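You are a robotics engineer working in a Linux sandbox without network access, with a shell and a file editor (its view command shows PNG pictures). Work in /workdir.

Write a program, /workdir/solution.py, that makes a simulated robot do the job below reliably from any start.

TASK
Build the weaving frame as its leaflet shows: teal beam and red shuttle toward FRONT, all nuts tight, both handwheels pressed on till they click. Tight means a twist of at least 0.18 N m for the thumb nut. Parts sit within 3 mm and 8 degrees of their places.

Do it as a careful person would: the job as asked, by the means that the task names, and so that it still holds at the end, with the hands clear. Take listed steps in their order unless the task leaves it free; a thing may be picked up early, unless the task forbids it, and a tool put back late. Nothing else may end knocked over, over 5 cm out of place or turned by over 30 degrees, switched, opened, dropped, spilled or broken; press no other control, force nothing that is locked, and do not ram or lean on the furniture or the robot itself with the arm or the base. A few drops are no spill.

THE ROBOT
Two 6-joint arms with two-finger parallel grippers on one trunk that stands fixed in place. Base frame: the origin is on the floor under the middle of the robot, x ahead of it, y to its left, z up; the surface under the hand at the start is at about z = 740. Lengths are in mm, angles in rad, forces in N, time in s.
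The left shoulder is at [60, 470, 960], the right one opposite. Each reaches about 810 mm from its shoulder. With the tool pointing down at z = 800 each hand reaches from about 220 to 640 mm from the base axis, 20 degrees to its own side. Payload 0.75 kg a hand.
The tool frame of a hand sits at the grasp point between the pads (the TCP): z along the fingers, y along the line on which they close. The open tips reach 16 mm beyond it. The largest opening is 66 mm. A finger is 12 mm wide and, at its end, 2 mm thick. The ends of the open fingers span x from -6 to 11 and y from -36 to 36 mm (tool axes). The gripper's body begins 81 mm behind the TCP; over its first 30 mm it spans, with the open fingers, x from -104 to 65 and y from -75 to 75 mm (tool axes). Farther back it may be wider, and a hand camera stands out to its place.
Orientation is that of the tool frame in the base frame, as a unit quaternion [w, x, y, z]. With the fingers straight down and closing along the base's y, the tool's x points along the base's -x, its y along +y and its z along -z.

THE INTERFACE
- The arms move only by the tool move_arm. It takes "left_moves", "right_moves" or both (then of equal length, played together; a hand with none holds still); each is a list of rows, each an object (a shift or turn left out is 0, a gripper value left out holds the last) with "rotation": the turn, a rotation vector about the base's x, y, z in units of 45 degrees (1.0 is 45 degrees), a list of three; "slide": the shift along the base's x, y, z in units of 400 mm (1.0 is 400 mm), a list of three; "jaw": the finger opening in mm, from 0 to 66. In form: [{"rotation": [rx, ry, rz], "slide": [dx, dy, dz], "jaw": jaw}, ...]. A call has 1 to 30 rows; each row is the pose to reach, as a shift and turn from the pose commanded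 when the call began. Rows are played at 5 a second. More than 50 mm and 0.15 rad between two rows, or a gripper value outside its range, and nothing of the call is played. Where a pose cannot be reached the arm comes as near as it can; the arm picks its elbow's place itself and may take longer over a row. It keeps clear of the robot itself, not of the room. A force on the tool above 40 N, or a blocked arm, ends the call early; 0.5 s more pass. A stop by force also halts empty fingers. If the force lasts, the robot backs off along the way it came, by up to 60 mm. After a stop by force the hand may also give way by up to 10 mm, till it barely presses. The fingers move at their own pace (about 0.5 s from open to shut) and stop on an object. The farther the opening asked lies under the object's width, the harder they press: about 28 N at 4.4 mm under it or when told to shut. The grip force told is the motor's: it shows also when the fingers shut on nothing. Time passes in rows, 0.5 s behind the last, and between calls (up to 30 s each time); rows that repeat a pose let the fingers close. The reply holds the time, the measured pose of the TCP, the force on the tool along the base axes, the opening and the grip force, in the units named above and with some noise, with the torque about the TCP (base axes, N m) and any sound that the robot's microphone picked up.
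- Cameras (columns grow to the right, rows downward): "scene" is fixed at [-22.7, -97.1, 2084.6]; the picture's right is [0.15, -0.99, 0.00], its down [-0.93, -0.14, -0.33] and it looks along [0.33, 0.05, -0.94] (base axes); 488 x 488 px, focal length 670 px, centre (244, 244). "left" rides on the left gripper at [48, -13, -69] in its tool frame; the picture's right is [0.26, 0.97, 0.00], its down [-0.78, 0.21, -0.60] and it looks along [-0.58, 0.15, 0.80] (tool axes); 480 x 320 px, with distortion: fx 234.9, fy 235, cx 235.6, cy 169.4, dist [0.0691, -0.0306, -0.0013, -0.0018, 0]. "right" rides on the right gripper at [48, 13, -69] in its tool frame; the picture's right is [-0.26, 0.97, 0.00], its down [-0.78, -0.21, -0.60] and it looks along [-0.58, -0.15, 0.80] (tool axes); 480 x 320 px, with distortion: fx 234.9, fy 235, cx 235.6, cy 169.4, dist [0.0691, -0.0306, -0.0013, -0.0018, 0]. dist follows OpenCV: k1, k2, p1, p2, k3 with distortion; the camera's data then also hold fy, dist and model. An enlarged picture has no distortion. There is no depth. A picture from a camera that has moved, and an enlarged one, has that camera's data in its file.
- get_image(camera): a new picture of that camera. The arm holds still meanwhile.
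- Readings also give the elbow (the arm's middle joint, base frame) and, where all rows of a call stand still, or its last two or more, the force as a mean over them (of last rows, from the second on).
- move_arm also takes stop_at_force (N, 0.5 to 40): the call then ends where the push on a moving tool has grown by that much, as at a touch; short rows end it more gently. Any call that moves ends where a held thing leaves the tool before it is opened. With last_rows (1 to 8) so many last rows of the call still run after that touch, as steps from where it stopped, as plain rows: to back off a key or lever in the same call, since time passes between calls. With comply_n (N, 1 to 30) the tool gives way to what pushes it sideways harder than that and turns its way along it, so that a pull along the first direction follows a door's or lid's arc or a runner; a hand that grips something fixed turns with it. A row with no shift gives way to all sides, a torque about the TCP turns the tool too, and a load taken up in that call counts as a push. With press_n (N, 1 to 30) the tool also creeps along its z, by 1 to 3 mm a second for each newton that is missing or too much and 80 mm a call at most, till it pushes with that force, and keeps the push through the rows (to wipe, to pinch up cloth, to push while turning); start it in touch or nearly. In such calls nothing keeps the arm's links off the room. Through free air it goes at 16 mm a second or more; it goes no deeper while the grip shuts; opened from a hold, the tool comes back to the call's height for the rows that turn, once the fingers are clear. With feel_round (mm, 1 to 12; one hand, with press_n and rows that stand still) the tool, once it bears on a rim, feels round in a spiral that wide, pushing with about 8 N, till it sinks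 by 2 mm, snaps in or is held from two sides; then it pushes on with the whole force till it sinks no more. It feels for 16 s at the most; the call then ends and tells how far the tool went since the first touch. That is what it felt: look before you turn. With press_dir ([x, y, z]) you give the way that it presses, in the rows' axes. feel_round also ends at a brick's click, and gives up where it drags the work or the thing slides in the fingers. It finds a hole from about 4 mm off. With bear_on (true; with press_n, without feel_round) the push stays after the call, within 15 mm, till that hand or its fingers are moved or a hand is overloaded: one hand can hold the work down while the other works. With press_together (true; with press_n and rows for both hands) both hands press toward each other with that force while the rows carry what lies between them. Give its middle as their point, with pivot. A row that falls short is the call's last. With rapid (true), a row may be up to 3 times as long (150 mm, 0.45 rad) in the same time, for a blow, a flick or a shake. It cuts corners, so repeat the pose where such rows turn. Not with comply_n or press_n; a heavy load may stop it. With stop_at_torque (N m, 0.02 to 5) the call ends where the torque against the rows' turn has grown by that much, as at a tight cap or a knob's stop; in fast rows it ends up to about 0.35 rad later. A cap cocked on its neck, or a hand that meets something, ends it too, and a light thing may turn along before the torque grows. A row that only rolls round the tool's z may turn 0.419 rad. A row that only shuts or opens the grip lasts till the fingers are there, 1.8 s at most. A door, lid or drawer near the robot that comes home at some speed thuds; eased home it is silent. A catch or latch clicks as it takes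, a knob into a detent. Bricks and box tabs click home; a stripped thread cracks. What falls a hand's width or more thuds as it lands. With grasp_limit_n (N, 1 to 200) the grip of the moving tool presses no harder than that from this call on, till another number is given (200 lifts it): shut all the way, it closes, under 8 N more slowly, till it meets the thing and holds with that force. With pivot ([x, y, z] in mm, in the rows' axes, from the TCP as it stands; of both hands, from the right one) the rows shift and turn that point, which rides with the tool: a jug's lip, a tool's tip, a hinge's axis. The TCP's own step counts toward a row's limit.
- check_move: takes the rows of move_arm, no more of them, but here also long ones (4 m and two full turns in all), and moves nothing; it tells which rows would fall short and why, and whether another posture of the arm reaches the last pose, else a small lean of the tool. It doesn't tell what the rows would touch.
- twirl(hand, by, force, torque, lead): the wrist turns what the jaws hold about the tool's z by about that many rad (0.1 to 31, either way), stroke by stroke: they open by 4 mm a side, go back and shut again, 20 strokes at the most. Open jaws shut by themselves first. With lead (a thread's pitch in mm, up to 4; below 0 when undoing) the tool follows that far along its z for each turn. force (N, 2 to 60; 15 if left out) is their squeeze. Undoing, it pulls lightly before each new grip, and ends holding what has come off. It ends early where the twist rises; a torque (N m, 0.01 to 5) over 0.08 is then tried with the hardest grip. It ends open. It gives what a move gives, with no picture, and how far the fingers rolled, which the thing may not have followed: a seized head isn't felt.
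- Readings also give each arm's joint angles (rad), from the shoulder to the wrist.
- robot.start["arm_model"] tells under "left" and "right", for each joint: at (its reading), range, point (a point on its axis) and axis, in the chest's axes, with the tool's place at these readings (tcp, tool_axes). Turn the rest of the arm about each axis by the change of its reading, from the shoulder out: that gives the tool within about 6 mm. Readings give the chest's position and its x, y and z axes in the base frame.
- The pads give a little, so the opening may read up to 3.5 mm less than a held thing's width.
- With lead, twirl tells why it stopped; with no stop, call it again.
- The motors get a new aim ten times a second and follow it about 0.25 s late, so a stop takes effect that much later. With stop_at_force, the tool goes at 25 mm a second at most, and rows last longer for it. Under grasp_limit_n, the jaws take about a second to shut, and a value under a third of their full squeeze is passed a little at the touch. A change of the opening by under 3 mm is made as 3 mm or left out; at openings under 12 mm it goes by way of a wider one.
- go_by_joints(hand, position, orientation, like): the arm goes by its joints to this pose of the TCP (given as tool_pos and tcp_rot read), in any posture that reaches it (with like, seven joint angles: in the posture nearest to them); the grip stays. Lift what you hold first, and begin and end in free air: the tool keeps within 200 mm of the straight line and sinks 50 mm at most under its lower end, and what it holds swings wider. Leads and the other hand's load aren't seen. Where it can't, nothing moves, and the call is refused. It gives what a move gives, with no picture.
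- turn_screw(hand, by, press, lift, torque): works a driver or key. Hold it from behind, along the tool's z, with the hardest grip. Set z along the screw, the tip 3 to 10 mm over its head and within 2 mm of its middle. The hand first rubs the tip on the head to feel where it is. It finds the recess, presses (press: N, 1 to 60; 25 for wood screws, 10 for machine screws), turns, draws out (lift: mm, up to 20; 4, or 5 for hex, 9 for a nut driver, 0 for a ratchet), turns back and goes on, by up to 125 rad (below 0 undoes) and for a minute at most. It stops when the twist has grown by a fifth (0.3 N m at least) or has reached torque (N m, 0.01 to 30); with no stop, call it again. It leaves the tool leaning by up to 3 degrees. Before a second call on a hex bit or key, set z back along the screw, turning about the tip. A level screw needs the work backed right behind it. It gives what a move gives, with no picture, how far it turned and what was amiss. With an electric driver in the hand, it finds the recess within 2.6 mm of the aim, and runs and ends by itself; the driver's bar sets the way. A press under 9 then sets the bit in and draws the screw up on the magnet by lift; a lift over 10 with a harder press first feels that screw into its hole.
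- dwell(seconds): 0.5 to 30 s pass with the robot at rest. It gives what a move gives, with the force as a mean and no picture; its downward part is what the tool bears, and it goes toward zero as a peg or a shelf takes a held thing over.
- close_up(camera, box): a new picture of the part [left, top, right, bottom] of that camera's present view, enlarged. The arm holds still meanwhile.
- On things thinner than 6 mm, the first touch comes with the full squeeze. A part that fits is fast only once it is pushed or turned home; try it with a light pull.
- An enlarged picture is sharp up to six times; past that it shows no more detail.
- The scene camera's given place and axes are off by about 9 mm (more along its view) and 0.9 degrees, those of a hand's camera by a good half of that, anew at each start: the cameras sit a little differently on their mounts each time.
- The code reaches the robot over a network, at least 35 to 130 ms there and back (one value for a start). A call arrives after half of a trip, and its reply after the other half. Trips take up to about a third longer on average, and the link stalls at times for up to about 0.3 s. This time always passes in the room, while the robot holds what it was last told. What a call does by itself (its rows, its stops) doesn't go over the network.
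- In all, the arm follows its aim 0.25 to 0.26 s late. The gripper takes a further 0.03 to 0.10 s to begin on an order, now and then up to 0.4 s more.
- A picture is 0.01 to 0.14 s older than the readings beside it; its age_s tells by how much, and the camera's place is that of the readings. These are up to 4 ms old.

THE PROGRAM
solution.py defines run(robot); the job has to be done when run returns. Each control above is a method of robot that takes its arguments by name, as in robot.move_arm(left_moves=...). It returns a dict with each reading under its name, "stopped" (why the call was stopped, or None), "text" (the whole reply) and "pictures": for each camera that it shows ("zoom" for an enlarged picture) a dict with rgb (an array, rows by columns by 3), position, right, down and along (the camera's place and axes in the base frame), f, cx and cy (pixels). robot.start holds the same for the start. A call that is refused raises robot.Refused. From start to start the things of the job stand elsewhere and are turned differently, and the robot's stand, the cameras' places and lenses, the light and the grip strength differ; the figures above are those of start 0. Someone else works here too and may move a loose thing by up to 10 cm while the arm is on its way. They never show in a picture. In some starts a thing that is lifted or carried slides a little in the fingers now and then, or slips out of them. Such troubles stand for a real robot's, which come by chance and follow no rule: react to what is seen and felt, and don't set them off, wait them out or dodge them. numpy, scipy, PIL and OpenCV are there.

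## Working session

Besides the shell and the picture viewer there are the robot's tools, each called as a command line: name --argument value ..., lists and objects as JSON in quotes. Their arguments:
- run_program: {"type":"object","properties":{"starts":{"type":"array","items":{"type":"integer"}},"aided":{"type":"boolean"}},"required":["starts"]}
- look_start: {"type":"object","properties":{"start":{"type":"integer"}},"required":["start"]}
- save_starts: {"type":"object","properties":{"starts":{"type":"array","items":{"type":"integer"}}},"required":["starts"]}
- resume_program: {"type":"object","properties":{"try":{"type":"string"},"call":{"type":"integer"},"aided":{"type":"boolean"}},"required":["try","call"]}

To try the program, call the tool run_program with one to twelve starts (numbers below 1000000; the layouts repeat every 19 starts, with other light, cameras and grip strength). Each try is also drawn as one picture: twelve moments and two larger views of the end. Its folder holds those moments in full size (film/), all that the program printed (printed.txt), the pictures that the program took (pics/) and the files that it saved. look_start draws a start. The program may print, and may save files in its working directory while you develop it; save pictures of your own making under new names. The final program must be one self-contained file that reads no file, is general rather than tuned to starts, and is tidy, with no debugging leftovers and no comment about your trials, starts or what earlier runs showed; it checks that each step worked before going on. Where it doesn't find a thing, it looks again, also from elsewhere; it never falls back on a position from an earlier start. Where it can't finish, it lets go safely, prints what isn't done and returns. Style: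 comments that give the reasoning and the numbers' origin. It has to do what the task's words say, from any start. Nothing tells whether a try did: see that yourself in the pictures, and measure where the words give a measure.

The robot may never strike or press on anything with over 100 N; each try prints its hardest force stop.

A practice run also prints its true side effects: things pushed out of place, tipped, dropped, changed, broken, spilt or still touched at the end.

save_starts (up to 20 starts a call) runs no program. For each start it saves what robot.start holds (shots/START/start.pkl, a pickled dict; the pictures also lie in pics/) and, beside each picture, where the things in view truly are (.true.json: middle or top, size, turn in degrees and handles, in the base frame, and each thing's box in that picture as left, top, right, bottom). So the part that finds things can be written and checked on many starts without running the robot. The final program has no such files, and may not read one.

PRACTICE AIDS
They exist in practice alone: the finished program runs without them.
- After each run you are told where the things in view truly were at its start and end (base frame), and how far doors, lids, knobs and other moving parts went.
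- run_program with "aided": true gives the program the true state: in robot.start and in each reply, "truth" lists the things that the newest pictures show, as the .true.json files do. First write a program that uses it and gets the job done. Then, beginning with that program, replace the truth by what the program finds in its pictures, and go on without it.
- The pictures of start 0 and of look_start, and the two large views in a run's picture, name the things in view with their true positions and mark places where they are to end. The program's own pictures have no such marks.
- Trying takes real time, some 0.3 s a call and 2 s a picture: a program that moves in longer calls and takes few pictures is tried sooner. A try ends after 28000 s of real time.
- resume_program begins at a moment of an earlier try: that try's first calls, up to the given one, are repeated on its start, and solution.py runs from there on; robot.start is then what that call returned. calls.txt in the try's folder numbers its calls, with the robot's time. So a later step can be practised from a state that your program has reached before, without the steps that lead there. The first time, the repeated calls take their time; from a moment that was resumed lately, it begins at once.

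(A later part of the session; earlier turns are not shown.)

run_program --starts '[148,149,150,151,152,153,154,155,156,157]'

```text
start 148: the program ran to its end; ended at 1092 s after 367 calls; force stops 0; side effects: none; picture: runs/073_start148/film.png
truly, at the start (base frame, mm): frame base middle [515.0, 70.0, 790.0], turned -90.0 degrees; frame side middle [520.0, 225.0, 771.0], turned -91.0 degrees; frame side middle [520.0, 287.0, 771.0], turned -89.0 degrees; teal cloth beam middle [507.0, -182.0, 771.0], turned 0.0 degrees; cream warp beam middle [573.0, -182.0, 771.0], turned 0.0 degrees; bearing cap middle [347.0, 399.0, 756.0], turned 120.0 degrees; bearing cap middle [498.0, 439.0, 751.0], turned -103.0 degrees; bearing cap middle [608.0, 454.0, 747.0], turned -87.0 degrees; bearing cap middle [611.0, 377.0, 760.0], turned 0.0 degrees; heddle middle [628.0, -175.0, 796.0], turned -90.0 degrees; shed stick middle [452.0, -175.0, 773.0], turned -90.0 degrees; red stick shuttle middle [405.0, -175.0, 773.0], turned -90.0 degrees; handwheel middle [346.0, -80.0, 772.0], turned -161.0 degrees; handwheel middle [346.0, -150.0, 772.0], turned -161.0 degrees; thumb nut middle [355.0, 340.0, 757.0], turned -90.0 degrees; thumb nut middle [355.0, 278.0, 757.0], turned -90.0 degrees
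truly, at the end (base frame, mm): frame base middle [515.0, 70.0, 790.0], turned -90.0 degrees; frame side middle [514.0, 141.0, 787.0], turned 90.0 degrees; frame side middle [533.0, -54.0, 759.0], turned -47.0 degrees; teal cloth beam middle [507.0, -182.0, 771.0], turned 0.0 degrees; cream warp beam middle [573.0, -182.0, 771.0], turned 0.0 degrees; bearing cap middle [347.0, 399.0, 756.0], turned 120.0 degrees; bearing cap middle [498.0, 439.0, 751.0], turned -103.0 degrees; bearing cap middle [608.0, 454.0, 747.0], turned -87.0 degrees; bearing cap middle [611.0, 377.0, 760.0], turned 0.0 degrees; heddle middle [628.0, -175.0, 796.0], turned -90.0 degrees; shed stick middle [452.0, -175.0, 773.0], turned -90.0 degrees; red stick shuttle middle [405.0, -175.0, 773.0], turned -90.0 degrees; handwheel middle [346.0, -80.0, 772.0], turned -161.0 degrees; handwheel middle [346.0, -150.0, 772.0], turned -161.0 degrees; thumb nut middle [355.0, 340.0, 757.0], turned -90.0 degrees; thumb nut middle [355.0, 278.0, 757.0], turned -90.0 degrees
Trouble: the side does not sit in its place.
Trouble: no way to bring the side to its place.
Trouble: no way to bring the side to its place.
Trouble: no way to bring the side to its place.
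Trouble: no way to bring the side to its place.
Trouble: no way to bring the side to its place.
Trouble: no way to bring the side to its place.
Trouble: no way to bring the side to its place.
Trouble: no way to bring the side to its place.
Trouble: no way to bring the side to its place.
Trouble: no way to bring the side to its place.
Trouble: no way to bring the side to its place.
Trouble: no way to bring the side to its place.
Not done: side, teal beam, cream beam, cap, cap, cap, cap, nut, nut, nut, nut, wheel, wheel, heddle, shuttle, shed stick.

start 149: the program ran to its end; ended at 1757 s after 1173 calls; force stops 0; side effects: none; picture: runs/073_start149/film.png
truly, at the start (base frame, mm): frame base middle [465.0, 20.0, 790.0], turned -90.0 degrees; frame side middle [470.0, 175.0, 771.0], turned -91.0 degrees; frame side middle [470.0, 237.0, 771.0], turned -89.0 degrees; teal cloth beam middle [457.0, -232.0, 771.0], turned 0.0 degrees; cream warp beam middle [523.0, -232.0, 771.0], turned 0.0 degrees; bearing cap middle [556.0, 391.0, 747.0], turned -89.0 degrees; bearing cap middle [399.0, 408.0, 750.0], turned 82.0 degrees; bearing cap middle [523.0, 313.0, 759.0], turned 97.0 degrees; bearing cap middle [607.0, 316.0, 754.0], turned -106.0 degrees; heddle middle [578.0, -225.0, 796.0], turned -90.0 degrees; shed stick middle [402.0, -225.0, 773.0], turned -90.0 degrees; red stick shuttle middle [355.0, -225.0, 773.0], turned -90.0 degrees; handwheel middle [296.0, -130.0, 772.0], turned -161.0 degrees; handwheel middle [296.0, -200.0, 772.0], turned -161.0 degrees; thumb nut middle [305.0, 290.0, 757.0], turned -90.0 degrees; thumb nut middle [305.0, 228.0, 757.0], turned -90.0 degrees
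truly, at the end (base frame, mm): frame base middle [409.0, 37.0, 790.0], turned -123.0 degrees; frame side middle [448.0, 97.0, 787.0], turned -123.0 degrees; frame side middle [370.0, -21.0, 787.0], turned -123.0 degrees; teal cloth beam middle [350.0, 70.0, 796.0], turned -32.0 degrees; cream warp beam middle [460.0, -4.0, 796.0], turned -32.0 degrees; bearing cap middle [304.0, 23.0, 813.0], turned 56.0 degrees; bearing cap middle [437.0, -65.0, 813.0], turned -122.0 degrees; bearing cap middle [381.0, 140.0, 813.0], turned 57.0 degrees; bearing cap middle [514.0, 51.0, 813.0], turned -122.0 degrees; heddle middle [410.0, 38.0, 816.0], turned -123.0 degrees; shed stick middle [435.0, 22.0, 806.0], turned 56.0 degrees; red stick shuttle middle [385.0, 55.0, 806.0], turned 57.0 degrees; handwheel middle [304.0, 0.0, 796.0], turned -33.0 degrees; handwheel middle [414.0, -73.0, 796.0], turned -33.0 degrees; thumb nut middle [450.0, -73.0, 830.0], turned 30.0 degrees; thumb nut middle [369.0, 148.0, 830.0], turned -161.0 degrees
Trouble: the nut is not where it was.
The weaving frame is built.

start 150: the program ran to its end; ended at 1779 s after 1142 calls; force stops 0; side effects: none; picture: runs/073_start150/film.png
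truly, at the start (base frame, mm): frame base middle [415.0, -80.0, 790.0], turned -90.0 degrees; frame side middle [420.0, 75.0, 771.0], turned -91.0 degrees; frame side middle [420.0, 137.0, 771.0], turned -89.0 degrees; teal cloth beam middle [407.0, -332.0, 771.0], turned 0.0 degrees; cream warp beam middle [473.0, -332.0, 771.0], turned 0.0 degrees; bearing cap middle [435.0, 208.0, 760.0], turned -144.0 degrees; bearing cap middle [351.0, 309.0, 750.0], turned 99.0 degrees; bearing cap middle [454.0, 290.0, 751.0], turned 155.0 degrees; bearing cap middle [573.0, 267.0, 749.0], turned 17.0 degrees; heddle middle [528.0, -325.0, 796.0], turned -90.0 degrees; shed stick middle [352.0, -325.0, 773.0], turned -90.0 degrees; red stick shuttle middle [305.0, -325.0, 773.0], turned -90.0 degrees; handwheel middle [246.0, -230.0, 772.0], turned -161.0 degrees; handwheel middle [246.0, -300.0, 772.0], turned -161.0 degrees; thumb nut middle [255.0, 190.0, 757.0], turned -90.0 degrees; thumb nut middle [255.0, 128.0, 757.0], turned -90.0 degrees
truly, at the end (base frame, mm): frame base middle [334.0, -42.0, 790.0], turned -79.0 degrees; frame side middle [321.0, 25.0, 787.0], turned -79.0 degrees; frame side middle [347.0, -112.0, 787.0], turned -79.0 degrees; teal cloth beam middle [270.0, -61.0, 796.0], turned 13.0 degrees; cream warp beam middle [400.0, -36.0, 796.0], turned 12.0 degrees; bearing cap middle [242.0, 11.0, 813.0], turned 101.0 degrees; bearing cap middle [269.0, -126.0, 813.0], turned 102.0 degrees; bearing cap middle [399.0, 41.0, 813.0], turned -80.0 degrees; bearing cap middle [426.0, -95.0, 813.0], turned -80.0 degrees; heddle middle [334.0, -43.0, 816.0], turned -79.0 degrees; shed stick middle [364.0, -37.0, 806.0], turned -79.0 degrees; red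 stick shuttle middle [305.0, -49.0, 806.0], turned -79.0 degrees; handwheel middle [287.0, -143.0, 796.0], turned -169.0 degrees; handwheel middle [416.0, -118.0, 796.0], turned 11.0 degrees; thumb nut middle [228.0, 8.0, 830.0], turned -90.0 degrees; thumb nut middle [414.0, 44.0, 830.0], turned 5.0 degrees
The weaving frame is built.

start 151: the program ran to its end; ended at 1554 s after 1056 calls; force stops 0; side effects: none; picture: runs/073_start151/film.png
truly, at the start (base frame, mm): frame base middle [415.0, -130.0, 790.0], turned -90.0 degrees; frame side middle [420.0, 25.0, 771.0], turned -91.0 degrees; frame side middle [420.0, 87.0, 771.0], turned -89.0 degrees; teal cloth beam middle [407.0, -382.0, 771.0], turned 0.0 degrees; cream warp beam middle [473.0, -382.0, 771.0], turned 0.0 degrees; bearing cap middle [343.0, 173.0, 760.0], turned -175.0 degrees; bearing cap middle [266.0, 244.0, 751.0], turned -142.0 degrees; bearing cap middle [385.0, 226.0, 754.0], turned 172.0 degrees; bearing cap middle [511.0, 177.0, 760.0], turned 0.0 degrees; heddle middle [528.0, -375.0, 796.0], turned -90.0 degrees; shed stick middle [352.0, -375.0, 773.0], turned -90.0 degrees; red stick shuttle middle [305.0, -375.0, 773.0], turned -90.0 degrees; handwheel middle [246.0, -280.0, 772.0], turned -161.0 degrees; handwheel middle [246.0, -350.0, 772.0], turned -161.0 degrees; thumb nut middle [271.0, 121.0, 757.0], turned -159.0 degrees; thumb nut middle [255.0, 78.0, 757.0], turned -90.0 degrees
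truly, at the end (base frame, mm): frame base middle [348.0, -114.0, 790.0], turned -127.0 degrees; frame side middle [306.0, -170.0, 787.0], turned -127.0 degrees; frame side middle [390.0, -59.0, 787.0], turned -126.0 degrees; teal cloth beam middle [291.0, -80.0, 796.0], turned -35.0 degrees; cream warp beam middle [397.0, -159.0, 796.0], turned -36.0 degrees; bearing cap middle [326.0, -12.0, 813.0], turned 52.0 degrees; bearing cap middle [242.0, -123.0, 813.0], turned 53.0 degrees; bearing cap middle [454.0, -107.0, 813.0], turned -126.0 degrees; bearing cap middle [370.0, -218.0, 813.0], turned -127.0 degrees; heddle middle [348.0, -115.0, 816.0], turned 53.0 degrees; shed stick middle [372.0, -133.0, 806.0], turned -127.0 degrees; red stick shuttle middle [324.0, -97.0, 806.0], turned -127.0 degrees; handwheel middle [347.0, -226.0, 796.0], turned 143.0 degrees; handwheel middle [241.0, -147.0, 796.0], turned 143.0 degrees; thumb nut middle [313.0, -2.0, 830.0], turned -86.0 degrees; thumb nut middle [466.0, -115.0, 830.0], turned 76.0 degrees
The weaving frame is built.

start 152: the program ran to its end; ended at 2031 s after 1246 calls; force stops 0; side effects: none; picture: runs/073_start152/film.png
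truly, at the start (base frame, mm): frame base middle [515.0, -30.0, 790.0], turned -90.0 degrees; frame side middle [520.0, 125.0, 771.0], turned -91.0 degrees; frame side middle [520.0, 187.0, 771.0], turned -89.0 degrees; teal cloth beam middle [507.0, -282.0, 771.0], turned 0.0 degrees; cream warp beam middle [573.0, -282.0, 771.0], turned 0.0 degrees; bearing cap middle [462.0, 250.0, 760.0], turned 6.0 degrees; bearing cap middle [563.0, 340.0, 754.0], turned 9.0 degrees; bearing cap middle [549.0, 87.0, 756.0], turned -85.0 degrees; bearing cap middle [611.0, 277.0, 760.0], turned 0.0 degrees; heddle middle [628.0, -275.0, 796.0], turned -90.0 degrees; shed stick middle [452.0, -275.0, 773.0], turned -90.0 degrees; red stick shuttle middle [405.0, -275.0, 773.0], turned -90.0 degrees; handwheel middle [346.0, -180.0, 772.0], turned -161.0 degrees; handwheel middle [346.0, -250.0, 772.0], turned -161.0 degrees; thumb nut middle [355.0, 240.0, 757.0], turned -90.0 degrees; thumb nut middle [355.0, 178.0, 757.0], turned -90.0 degrees
truly, at the end (base frame, mm): frame base middle [398.0, -17.0, 790.0], turned 170.0 degrees; frame side middle [467.0, -28.0, 787.0], turned 171.0 degrees; frame side middle [330.0, -4.0, 787.0], turned 170.0 degrees; teal cloth beam middle [403.0, 50.0, 796.0], turned -100.0 degrees; cream warp beam middle [381.0, -80.0, 796.0], turned 80.0 degrees; bearing cap middle [344.0, 74.0, 813.0], turned -10.0 degrees; bearing cap middle [316.0, -83.0, 813.0], turned 170.0 degrees; bearing cap middle [453.0, -107.0, 813.0], turned 172.0 degrees; bearing cap middle [480.0, 51.0, 813.0], turned -12.0 degrees; heddle middle [399.0, -17.0, 816.0], turned 170.0 degrees; shed stick middle [393.0, -46.0, 806.0], turned -10.0 degrees; red stick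 shuttle middle [403.0, 13.0, 806.0], turned 170.0 degrees; handwheel middle [321.0, 65.0, 796.0], turned -100.0 degrees; handwheel middle [298.0, -65.0, 796.0], turned -100.0 degrees; thumb nut middle [346.0, 89.0, 830.0], turned 125.0 degrees; thumb nut middle [484.0, 65.0, 830.0], turned -108.0 degrees
Trouble: a nut is not on its stud.
Trouble: the wheel does not show in the hand.
Trouble: the wheel does not show in the hand.
The weaving frame is built.

start 153: the program ran to its end; ended at 6663 s after 1166 calls; force stops 0; side effects: none; picture: runs/073_start153/film.png
truly, at the start (base frame, mm): frame base middle [534.0, -102.0, 790.0], turned 5.0 degrees; frame side middle [520.0, 75.0, 771.0], turned -91.0 degrees; frame side middle [520.0, 137.0, 771.0], turned -89.0 degrees; teal cloth beam middle [507.0, -332.0, 771.0], turned 0.0 degrees; cream warp beam middle [573.0, -332.0, 771.0], turned 0.0 degrees; bearing cap middle [380.0, 290.0, 754.0], turned 29.0 degrees; bearing cap middle [510.0, 196.0, 760.0], turned -24.0 degrees; bearing cap middle [585.0, 289.0, 751.0], turned 166.0 degrees; bearing cap middle [648.0, 196.0, 755.0], turned 75.0 degrees; heddle middle [628.0, -325.0, 796.0], turned -90.0 degrees; shed stick middle [452.0, -325.0, 773.0], turned -90.0 degrees; red stick shuttle middle [405.0, -325.0, 773.0], turned -90.0 degrees; handwheel middle [346.0, -230.0, 772.0], turned -161.0 degrees; handwheel middle [346.0, -300.0, 772.0], turned -161.0 degrees; thumb nut middle [355.0, 190.0, 757.0], turned -90.0 degrees; thumb nut middle [355.0, 128.0, 757.0], turned -90.0 degrees
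truly, at the end (base frame, mm): frame base middle [534.0, -102.0, 790.0], turned 5.0 degrees; frame side middle [520.0, 75.0, 771.0], turned -91.0 degrees; frame side middle [520.0, 137.0, 771.0], turned -89.0 degrees; teal cloth beam middle [507.0, -332.0, 771.0], turned 0.0 degrees; cream warp beam middle [573.0, -332.0, 771.0], turned 0.0 degrees; bearing cap middle [380.0, 290.0, 754.0], turned 29.0 degrees; bearing cap middle [510.0, 196.0, 760.0], turned -24.0 degrees; bearing cap middle [585.0, 289.0, 751.0], turned 166.0 degrees; bearing cap middle [648.0, 196.0, 755.0], turned 75.0 degrees; heddle middle [628.0, -325.0, 796.0], turned -90.0 degrees; shed stick middle [452.0, -325.0, 773.0], turned -90.0 degrees; red stick shuttle middle [405.0, -325.0, 773.0], turned -90.0 degrees; handwheel middle [346.0, -230.0, 772.0], turned -161.0 degrees; handwheel middle [346.0, -300.0, 772.0], turned -161.0 degrees; thumb nut middle [355.0, 190.0, 757.0], turned -90.0 degrees; thumb nut middle [355.0, 128.0, 757.0], turned -90.0 degrees
Trouble: not to be found: cap.
Trouble: not to be found: cap.
Trouble: not to be found: cap.
Trouble: not to be found: cap.
Trouble: not to be found: cap.
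Trouble: not to be found: cap.
Trouble: not to be found: cap.
Trouble: not to be found: cap, cap, cap, cap.
Trouble: not to be found: cap.
Trouble: not to be found: cap.
Trouble: not to be found: cap.
Trouble: not to be found: cap.
Not done: side, side, teal beam, cream beam, cap, cap, cap, cap, nut, nut, nut, nut, wheel, wheel, heddle, shuttle, shed stick.

start 154: the program ran to its end; ended at 1812 s after 1177 calls; force stops 0; side effects: none; picture: runs/073_start154/film.png
truly, at the start (base frame, mm): frame base middle [465.0, -30.0, 790.0], turned -90.0 degrees; frame side middle [470.0, 125.0, 771.0], turned -91.0 degrees; frame side middle [470.0, 187.0, 771.0], turned -89.0 degrees; teal cloth beam middle [457.0, -282.0, 771.0], turned 0.0 degrees; cream warp beam middle [523.0, -282.0, 771.0], turned 0.0 degrees; bearing cap middle [361.0, 225.0, 756.0], turned -96.0 degrees; bearing cap middle [460.0, 250.0, 760.0], turned -23.0 degrees; bearing cap middle [321.0, 301.0, 756.0], turned 165.0 degrees; bearing cap middle [566.0, 316.0, 759.0], turned 114.0 degrees; heddle middle [578.0, -275.0, 796.0], turned -90.0 degrees; shed stick middle [402.0, -275.0, 773.0], turned -90.0 degrees; red stick shuttle middle [355.0, -275.0, 773.0], turned -90.0 degrees; handwheel middle [296.0, -180.0, 772.0], turned -161.0 degrees; handwheel middle [296.0, -250.0, 772.0], turned -161.0 degrees; thumb nut middle [305.0, 240.0, 757.0], turned -90.0 degrees; thumb nut middle [305.0, 178.0, 757.0], turned -90.0 degrees
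truly, at the end (base frame, mm): frame base middle [371.0, -19.0, 790.0], turned 26.0 degrees; frame side middle [308.0, -50.0, 787.0], turned 26.0 degrees; frame side middle [434.0, 11.0, 787.0], turned -154.0 degrees; teal cloth beam middle [407.0, -76.0, 796.0], turned 117.0 degrees; cream warp beam middle [347.0, 42.0, 796.0], turned 117.0 degrees; bearing cap middle [344.0, -121.0, 813.0], turned -155.0 degrees; bearing cap middle [399.0, 83.0, 813.0], turned 27.0 degrees; bearing cap middle [273.0, 22.0, 813.0], turned 27.0 degrees; bearing cap middle [469.0, -61.0, 813.0], turned -155.0 degrees; heddle middle [370.0, -20.0, 816.0], turned -154.0 degrees; shed stick middle [357.0, 7.0, 806.0], turned -154.0 degrees; red stick shuttle middle [384.0, -47.0, 806.0], turned 26.0 degrees; handwheel middle [482.0, -40.0, 796.0], turned 116.0 degrees; handwheel middle [422.0, 79.0, 796.0], turned -64.0 degrees; thumb nut middle [392.0, 97.0, 830.0], turned -43.0 degrees; thumb nut middle [267.0, 35.0, 830.0], turned 110.0 degrees
The weaving frame is built.

start 155: the program ran to its end; ended at 1955 s after 1271 calls; force stops 0; side effects: none; picture: runs/073_start155/film.png
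truly, at the start (base frame, mm): frame base middle [515.0, -30.0, 790.0], turned -90.0 degrees; frame side middle [520.0, 125.0, 771.0], turned -91.0 degrees; frame side middle [520.0, 187.0, 771.0], turned -89.0 degrees; teal cloth beam middle [507.0, -282.0, 771.0], turned 0.0 degrees; cream warp beam middle [573.0, -282.0, 771.0], turned 0.0 degrees; bearing cap middle [378.0, 342.0, 751.0], turned -151.0 degrees; bearing cap middle [544.0, 244.0, 760.0], turned 17.0 degrees; bearing cap middle [391.0, 282.0, 756.0], turned -104.0 degrees; bearing cap middle [651.0, 244.0, 752.0], turned 120.0 degrees; heddle middle [628.0, -275.0, 796.0], turned -90.0 degrees; shed stick middle [452.0, -275.0, 773.0], turned -90.0 degrees; red stick shuttle middle [405.0, -275.0, 773.0], turned -90.0 degrees; handwheel middle [346.0, -180.0, 772.0], turned -161.0 degrees; handwheel middle [346.0, -250.0, 772.0], turned -161.0 degrees; thumb nut middle [355.0, 240.0, 757.0], turned -90.0 degrees; thumb nut middle [354.0, 193.0, 757.0], turned -90.0 degrees
truly, at the end (base frame, mm): frame base middle [457.0, -74.0, 790.0], turned 67.0 degrees; frame side middle [429.0, -137.0, 787.0], turned 66.0 degrees; frame side middle [485.0, -9.0, 787.0], turned -113.0 degrees; teal cloth beam middle [520.0, -95.0, 796.0], turned 157.0 degrees; cream warp beam middle [399.0, -42.0, 796.0], turned 156.0 degrees; bearing cap middle [502.0, -169.0, 813.0], turned -113.0 degrees; bearing cap middle [355.0, -105.0, 813.0], turned 66.0 degrees; bearing cap middle [411.0, 22.0, 813.0], turned 66.0 degrees; bearing cap middle [558.0, -42.0, 813.0], turned -111.0 degrees; heddle middle [457.0, -74.0, 816.0], turned -114.0 degrees; shed stick middle [429.0, -62.0, 806.0], turned -114.0 degrees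; red stick shuttle middle [484.0, -85.0, 806.0], turned -114.0 degrees; handwheel middle [553.0, -18.0, 796.0], turned 156.0 degrees; handwheel middle [432.0, 34.0, 796.0], turned 156.0 degrees; thumb nut middle [516.0, -176.0, 830.0], turned -138.0 degrees; thumb nut middle [342.0, -100.0, 830.0], turned -152.0 degrees
Trouble: a nut is not on its stud.
Trouble: the shuttle lies otherwise than planned for.
The weaving frame is built.

start 156: the program ran to its end; ended at 2124 s after 1411 calls; force stops 0; side effects: none; picture: runs/073_start156/film.png
truly, at the start (base frame, mm): frame base middle [415.0, -80.0, 790.0], turned -90.0 degrees; frame side middle [500.0, 177.0, 771.0], turned -87.0 degrees; frame side middle [420.0, 137.0, 771.0], turned -89.0 degrees; teal cloth beam middle [407.0, -332.0, 771.0], turned 0.0 degrees; cream warp beam middle [473.0, -332.0, 771.0], turned 0.0 degrees; bearing cap middle [260.0, 315.0, 750.0], turned 141.0 degrees; bearing cap middle [351.0, 215.0, 756.0], turned -88.0 degrees; bearing cap middle [376.0, 276.0, 754.0], turned 174.0 degrees; bearing cap middle [542.0, 263.0, 757.0], turned 25.0 degrees; heddle middle [528.0, -325.0, 796.0], turned -90.0 degrees; shed stick middle [352.0, -325.0, 773.0], turned -90.0 degrees; red stick shuttle middle [305.0, -325.0, 773.0], turned -90.0 degrees; handwheel middle [246.0, -230.0, 772.0], turned -161.0 degrees; handwheel middle [246.0, -300.0, 772.0], turned -161.0 degrees; thumb nut middle [274.0, 201.0, 757.0], turned 126.0 degrees; thumb nut middle [255.0, 128.0, 757.0], turned -90.0 degrees
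truly, at the end (base frame, mm): frame base middle [316.0, 6.0, 790.0], turned -94.0 degrees; frame side middle [320.0, 75.0, 787.0], turned -94.0 degrees; frame side middle [311.0, -63.0, 787.0], turned -94.0 degrees; teal cloth beam middle [249.0, 3.0, 796.0], turned -2.0 degrees; cream warp beam middle [381.0, -5.0, 796.0], turned -2.0 degrees; bearing cap middle [391.0, -68.0, 813.0], turned -94.0 degrees; bearing cap middle [231.0, -58.0, 813.0], turned 86.0 degrees; bearing cap middle [240.0, 80.0, 813.0], turned 85.0 degrees; bearing cap middle [400.0, 70.0, 813.0], turned -93.0 degrees; heddle middle [316.0, 6.0, 816.0], turned -94.0 degrees; shed stick middle [345.0, 4.0, 806.0], turned -94.0 degrees; red stick shuttle middle [285.0, 8.0, 806.0], turned -94.0 degrees; handwheel middle [243.0, -80.0, 796.0], turned -3.0 degrees; handwheel middle [376.0, -88.0, 796.0], turned -4.0 degrees; thumb nut middle [226.0, 82.0, 830.0], turned -179.0 degrees; thumb nut middle [406.0, -70.0, 830.0], turned 76.0 degrees
Trouble: the nut is not where it was.
Trouble: the shed stick has slipped from the fingers.
Trouble: the shed stick does not sit in its place.
Trouble: a finger came down on the shed stick or beside it.
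Trouble: a finger came down on the shed stick or beside it.
Trouble: no way to bring the shed stick to its place.
The weaving frame is built.

start 157: the program ran to its end; ended at 1324 s after 881 calls; force stops 0; side effects: none; picture: runs/073_start157/film.png
truly, at the start (base frame, mm): frame base middle [515.0, 20.0, 790.0], turned -90.0 degrees; frame side middle [520.0, 175.0, 771.0], turned -91.0 degrees; frame side middle [520.0, 237.0, 771.0], turned -89.0 degrees; teal cloth beam middle [507.0, -232.0, 771.0], turned 0.0 degrees; cream warp beam middle [573.0, -232.0, 771.0], turned 0.0 degrees; bearing cap middle [379.0, 399.0, 752.0], turned -1.0 degrees; bearing cap middle [480.0, 372.0, 759.0], turned 132.0 degrees; bearing cap middle [604.0, 390.0, 750.0], turned -94.0 degrees; bearing cap middle [676.0, 301.0, 750.0], turned 11.0 degrees; heddle middle [628.0, -225.0, 796.0], turned -90.0 degrees; shed stick middle [452.0, -225.0, 773.0], turned -90.0 degrees; red stick shuttle middle [405.0, -225.0, 773.0], turned -90.0 degrees; handwheel middle [346.0, -130.0, 772.0], turned -161.0 degrees; handwheel middle [346.0, -200.0, 772.0], turned -161.0 degrees; thumb nut middle [355.0, 290.0, 757.0], turned -90.0 degrees; thumb nut middle [355.0, 240.0, 757.0], turned -135.0 degrees
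truly, at the end (base frame, mm): frame base middle [516.0, 133.0, 790.0], turned -80.0 degrees; frame side middle [504.0, 203.0, 787.0], turned -80.0 degrees; frame side middle [528.0, 64.0, 787.0], turned -80.0 degrees; teal cloth beam middle [452.0, 116.0, 796.0], turned 10.0 degrees; cream warp beam middle [582.0, 136.0, 796.0], turned 10.0 degrees; bearing cap middle [583.0, 214.0, 813.0], turned -77.0 degrees; bearing cap middle [425.0, 188.0, 813.0], turned 99.0 degrees; bearing cap middle [449.0, 52.0, 813.0], turned 101.0 degrees; bearing cap middle [607.0, 77.0, 813.0], turned -79.0 degrees; heddle middle [628.0, -225.0, 796.0], turned -90.0 degrees; shed stick middle [452.0, -225.0, 773.0], turned -90.0 degrees; red stick shuttle middle [405.0, -225.0, 773.0], turned -90.0 degrees; handwheel middle [346.0, -130.0, 773.0], turned 3.0 degrees; handwheel middle [346.0, -200.0, 773.0], turned 2.0 degrees; thumb nut middle [598.0, 218.0, 835.0], turned -101.0 degrees; thumb nut middle [410.0, 187.0, 830.0], turned 137.0 degrees
Trouble: as it lies in the hand, the cap cannot be set down as planned.
Trouble: a nut is not on its stud.
Trouble: no free way for the left arm.
Trouble: no free way for the left arm.
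Trouble: no free way for the left arm.
Trouble: no free way for the left arm.
Trouble: no free way for the left arm.
Trouble: no free way for the left arm.
Trouble: no free way for the left arm.
Trouble: no free way for the left arm.
Trouble: no free way for the left arm.
Trouble: no free way for the left arm.
Trouble: no free way for the left arm.
Trouble: no free way for the left arm.
Not done: nut, nut, wheel, wheel, heddle, shuttle, shed stick.
```

View /workdir/runs/073_start148/film.png

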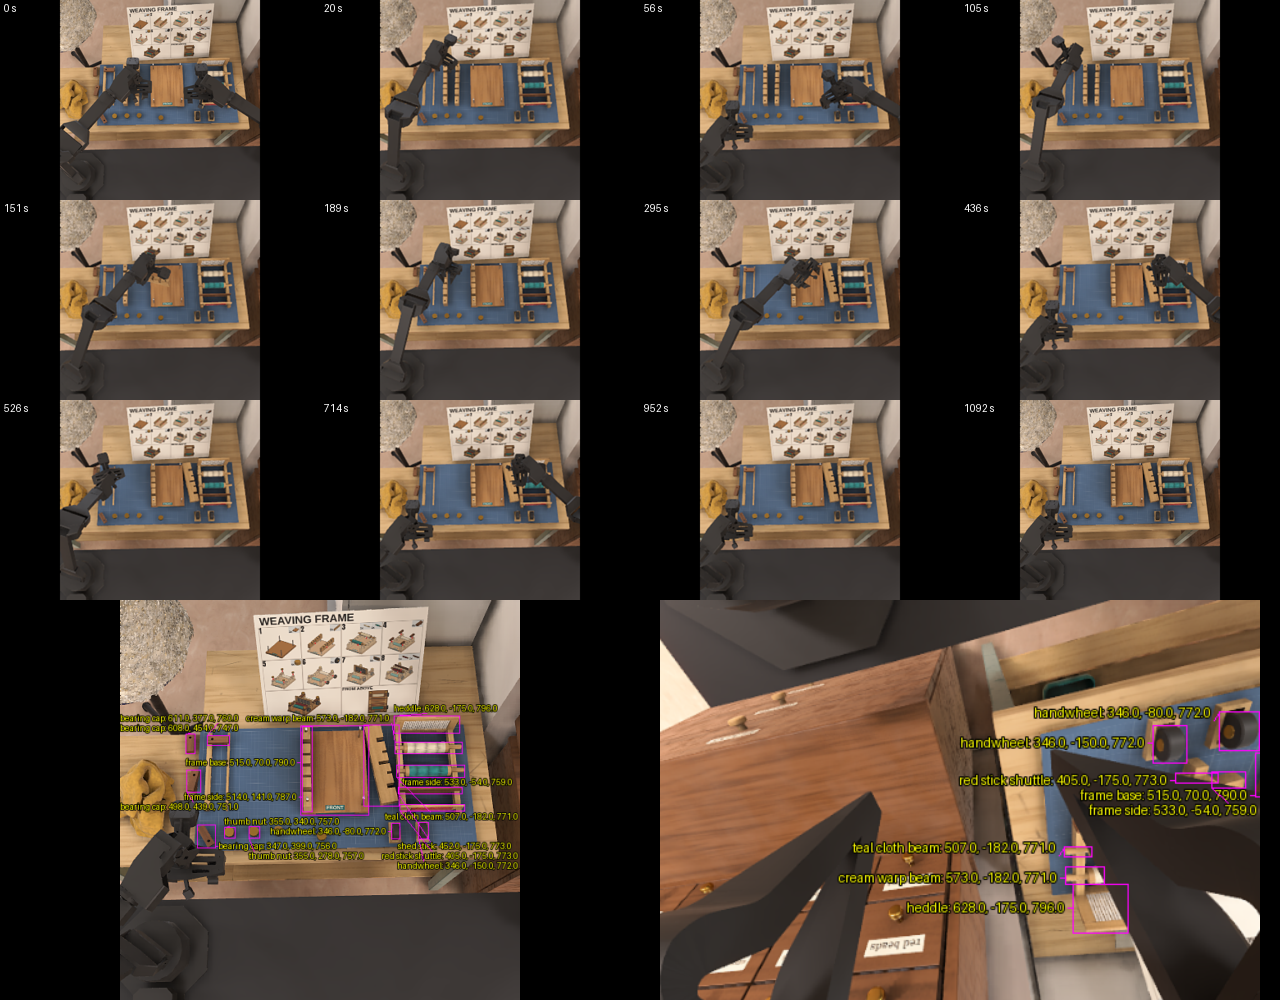

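View /workdir/runs/073_start153/film.png

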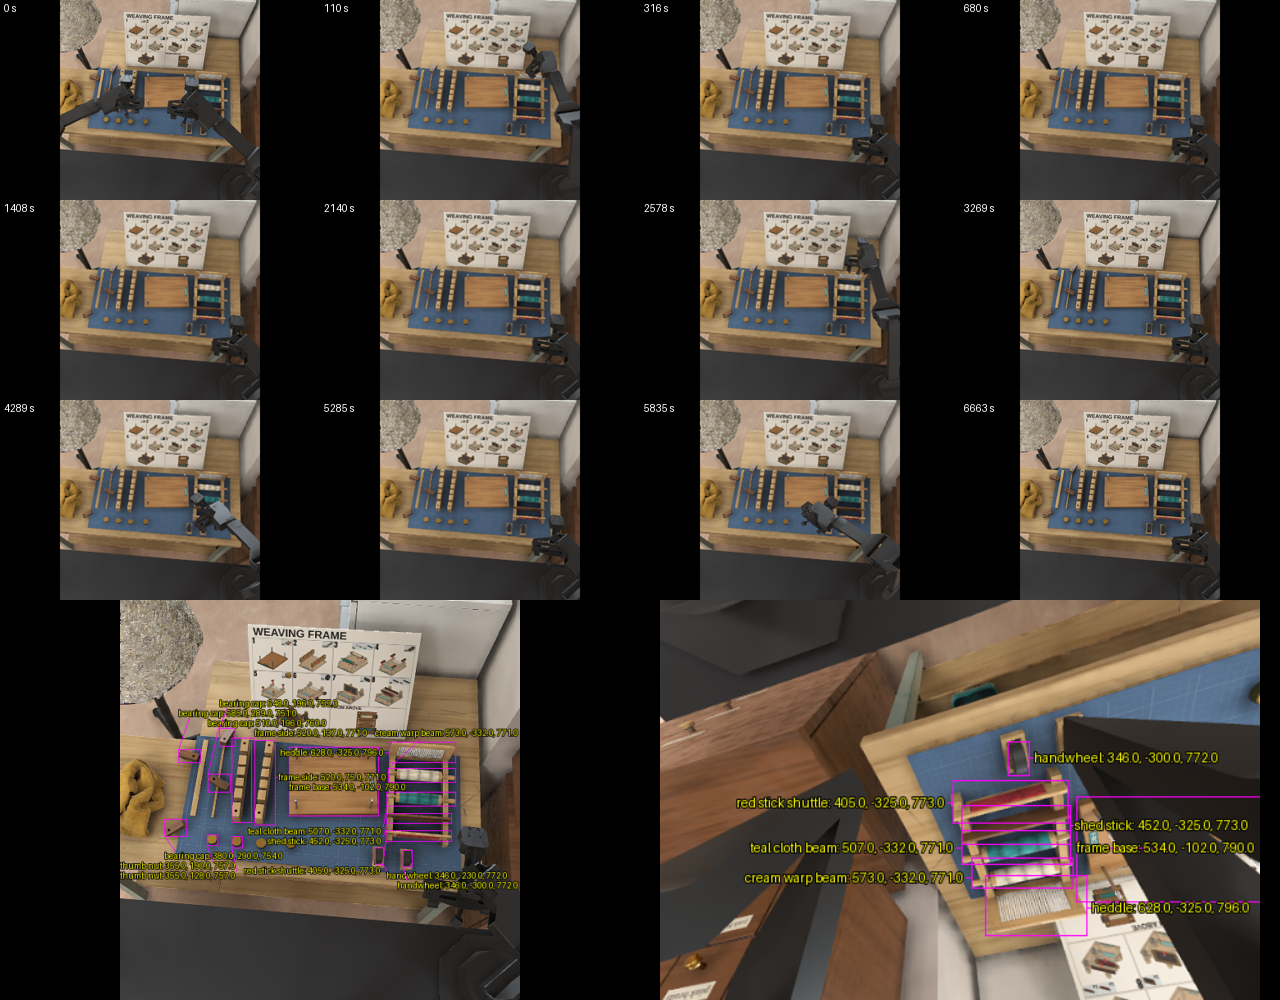

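View /workdir/runs/073_start157/film.png

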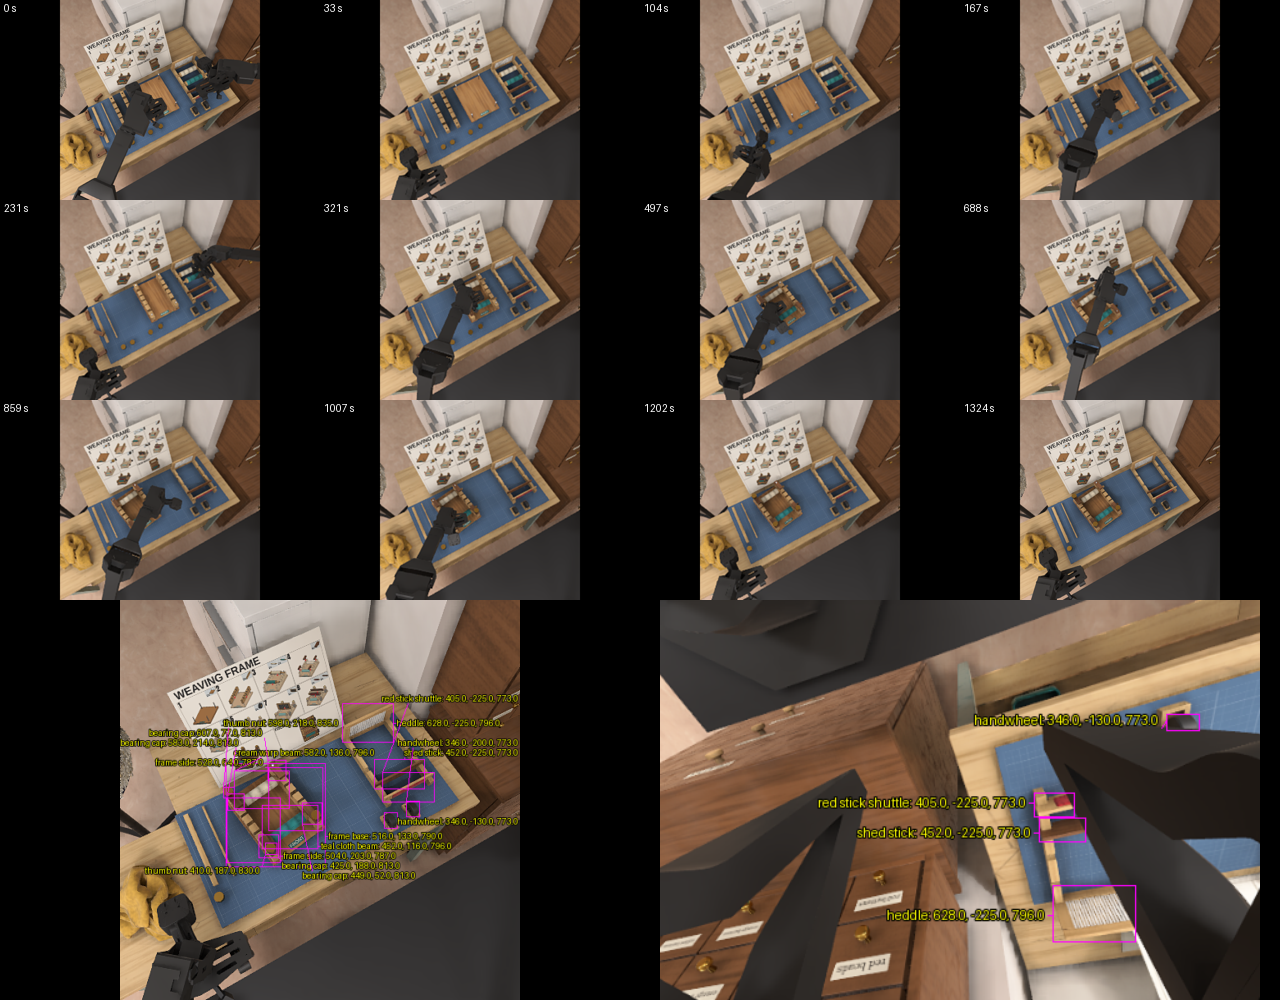

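View /workdir/runs/073_start156/film.png

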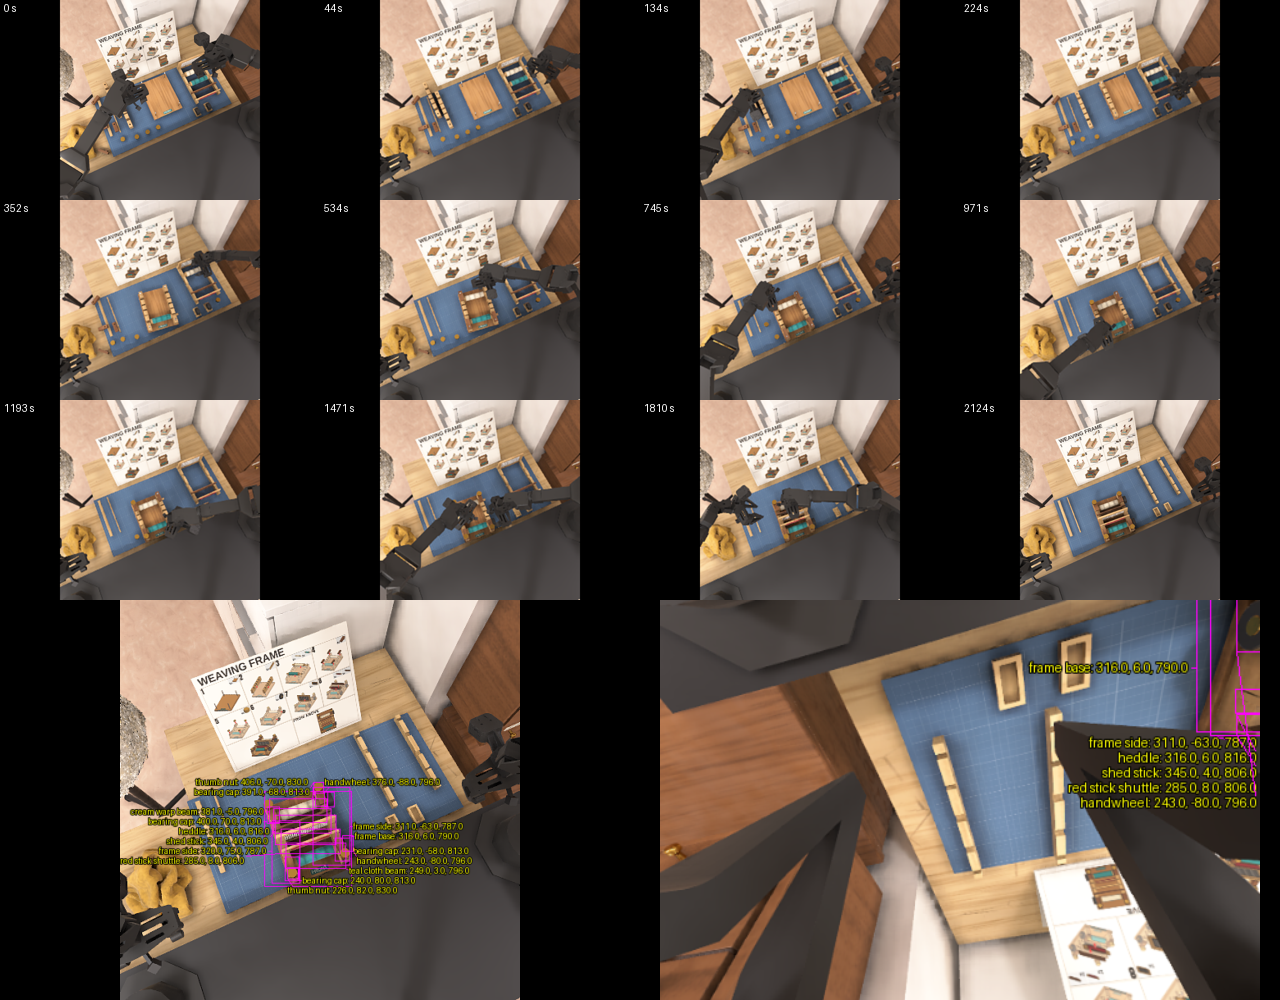

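```bash
cd /workdir; cmp solution.py dev/final_071.py && echo same; ls runs/073_start148; for s in 148 149 150 151 152 153 154 155 156 157; do echo "== $s: snaps $(grep -c -i snap runs/073_start$s/calls.txt) torque $(grep -c -i 'stopped.*torque' runs/073_start$s/calls.txt) thud $(grep -c -i thud runs/073_start$s/calls.txt)"; done; tail -5 runs/073_start149/calls.txt | cut -c1-200
```

```text
same
calls.txt
film
film.png
pics
printed.txt
solution.py
== 148: snaps 0 torque 0 thud 0
== 149: snaps 0 torque 0 thud 0
== 150: snaps 0 torque 0 thud 0
== 151: snaps 0 torque 0 thud 0
== 152: snaps 0 torque 0 thud 0
== 153: snaps 0 torque 0 thud 0
== 154: snaps 0 torque 0 thud 0
== 155: snaps 0 torque 0 thud 0
== 156: snaps 0 torque 0 thud 0
== 157: snaps 0 torque 0 thud 0
1169 1750.1 s move_arm
1170 1750.1 s close_up
1171 1751.9 s move_arm
1172 1753.3 s move_arm
1173 1757.4 s move_arm
```

```bash
cat > /tmp/m.py <<'EOF'
import numpy as np
# order: 2 sides, teal, cream, 4 caps, heddle, stick, shuttle, 2 wheels, 2 nuts
D={149:(-123,[409,37],[448,97,370,-21,350,70,460,-4,304,23,437,-65,381,140,514,51,410,38,435,22,385,55,304,0,414,-73,450,-73,369,148]),
150:(-79,[334,-42],[321,25,347,-112,270,-61,400,-36,242,11,269,-126,399,41,426,-95,334,-43,364,-37,305,-49,287,-143,416,-118,228,8,414,44]),
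151:(-127,[348,-114],[306,-170,390,-59,291,-80,397,-159,326,-12,242,-123,454,-107,370,-218,348,-115,372,-133,324,-97,347,-226,241,-147,313,-2,466,-115]),
152:(170,[398,-17],[467,-28,330,-4,403,50,381,-80,344,74,316,-83,453,-107,480,51,399,-17,393,-46,403,13,321,65,298,-65,346,89,484,65]),
154:(26,[371,-19],[308,-50,434,11,407,-76,347,42,344,-121,399,83,273,22,469,-61,370,-20,357,7,384,-47,482,-40,422,79,392,97,267,35]),
155:(67,[457,-74],[429,-137,485,-9,520,-95,399,-42,502,-169,355,-105,411,22,558,-42,457,-74,429,-62,484,-85,553,-18,432,34,516,-176,342,-100]),
156:(-94,[316,6],[320,75,311,-63,249,3,381,-5,391,-68,231,-58,240,80,400,70,316,6,345,4,285,8,243,-80,376,-88,226,82,406,-70])}
N=[[70j,-70j]]*2+[[-66-6.25j],[66-6.25j]]+[[a+b for a in(80,-80) for b in(70j,-70j)]]*4+[[0],[30],[-30]]+[[66-89j,-66-89j]]*2+[[a+b for a in(95,-95) for b in(70j,-70j)]]*2
for s,(t,b,p) in D.items():
    z=(np.array(p[::2])+1j*np.array(p[1::2])-complex(*b))*np.exp(-1j*np.radians(t+90))
    print(s,np.round([min(abs(a-n) for n in ns) for a,ns in zip(z,N)],1))
EOF
python /tmp/m.py; grep -n "^WHEEL_Y\|WHEEL_Y.*=" /workdir/solution.py | head -2; sed -n 2066,2075p /workdir/solution.py
```

```text
149 [1.6 1.1 2.3 1.  1.2 1.  1.2 1.2 1.4 1.6 2.  2.1 2.  0.7 1.6]
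150 [1.8 1.3 0.5 0.5 0.5 0.2 1.  0.5 1.  0.9 1.4 1.3 1.3 0.8 0.8]
151 [0.2 0.9 0.9 0.3 2.1 1.2 0.8 0.2 1.  0.9 1.1 1.2 1.8 1.7 0.3]
152 [1.2 1.3 1.  1.1 1.  1.  0.9 1.6 1.  0.6 0.5 1.7 1.8 0.5 0.8]
154 [0.3 0.7 1.5 1.3 1.  0.6 0.2 0.8 1.4 1.3 1.  2.2 0.3 0.3 0.9]
155 [1.6 0.9 1.  0.6 1.5 2.4 0.4 1.2 0.  0.5 0.9 0.5 1.  1.2 1.3]
156 [1.2 0.8 1.5 0.4 1.4 0.4 1.8 0.7 0.  0.9 1.1 2.1 0.7 0.5 0.5]
2063:WHEEL_Y = -89.0
STEPS = [
    [("side", shift(0, y, BOARD)) for y in both(STUD_Y)],
    [("teal beam", shift(-BEAM_X, 0, AXLE_Z)), ("cream beam", shift(BEAM_X, 0, AXLE_Z))],
    [("cap", flat(x, y, SIDE_TOP, np.pi * (x > 0))) for x, y in CORNERS],
    [("nut", shift(x, y, SIDE_TOP + CAP_HEIGHT)) for x, y in CORNERS],
    [("wheel", shift(x, WHEEL_Y, AXLE_Z)) for x in both(BEAM_X)],
    [("heddle", shift(z=BOARD + SLOTS[0][2]))],
    [("shuttle", shift(-STICK_X, 0, BOARD + SLOTS[1][2])),
     ("shed stick", shift(STICK_X, 0, BOARD + SLOTS[1][2]))],
]
```

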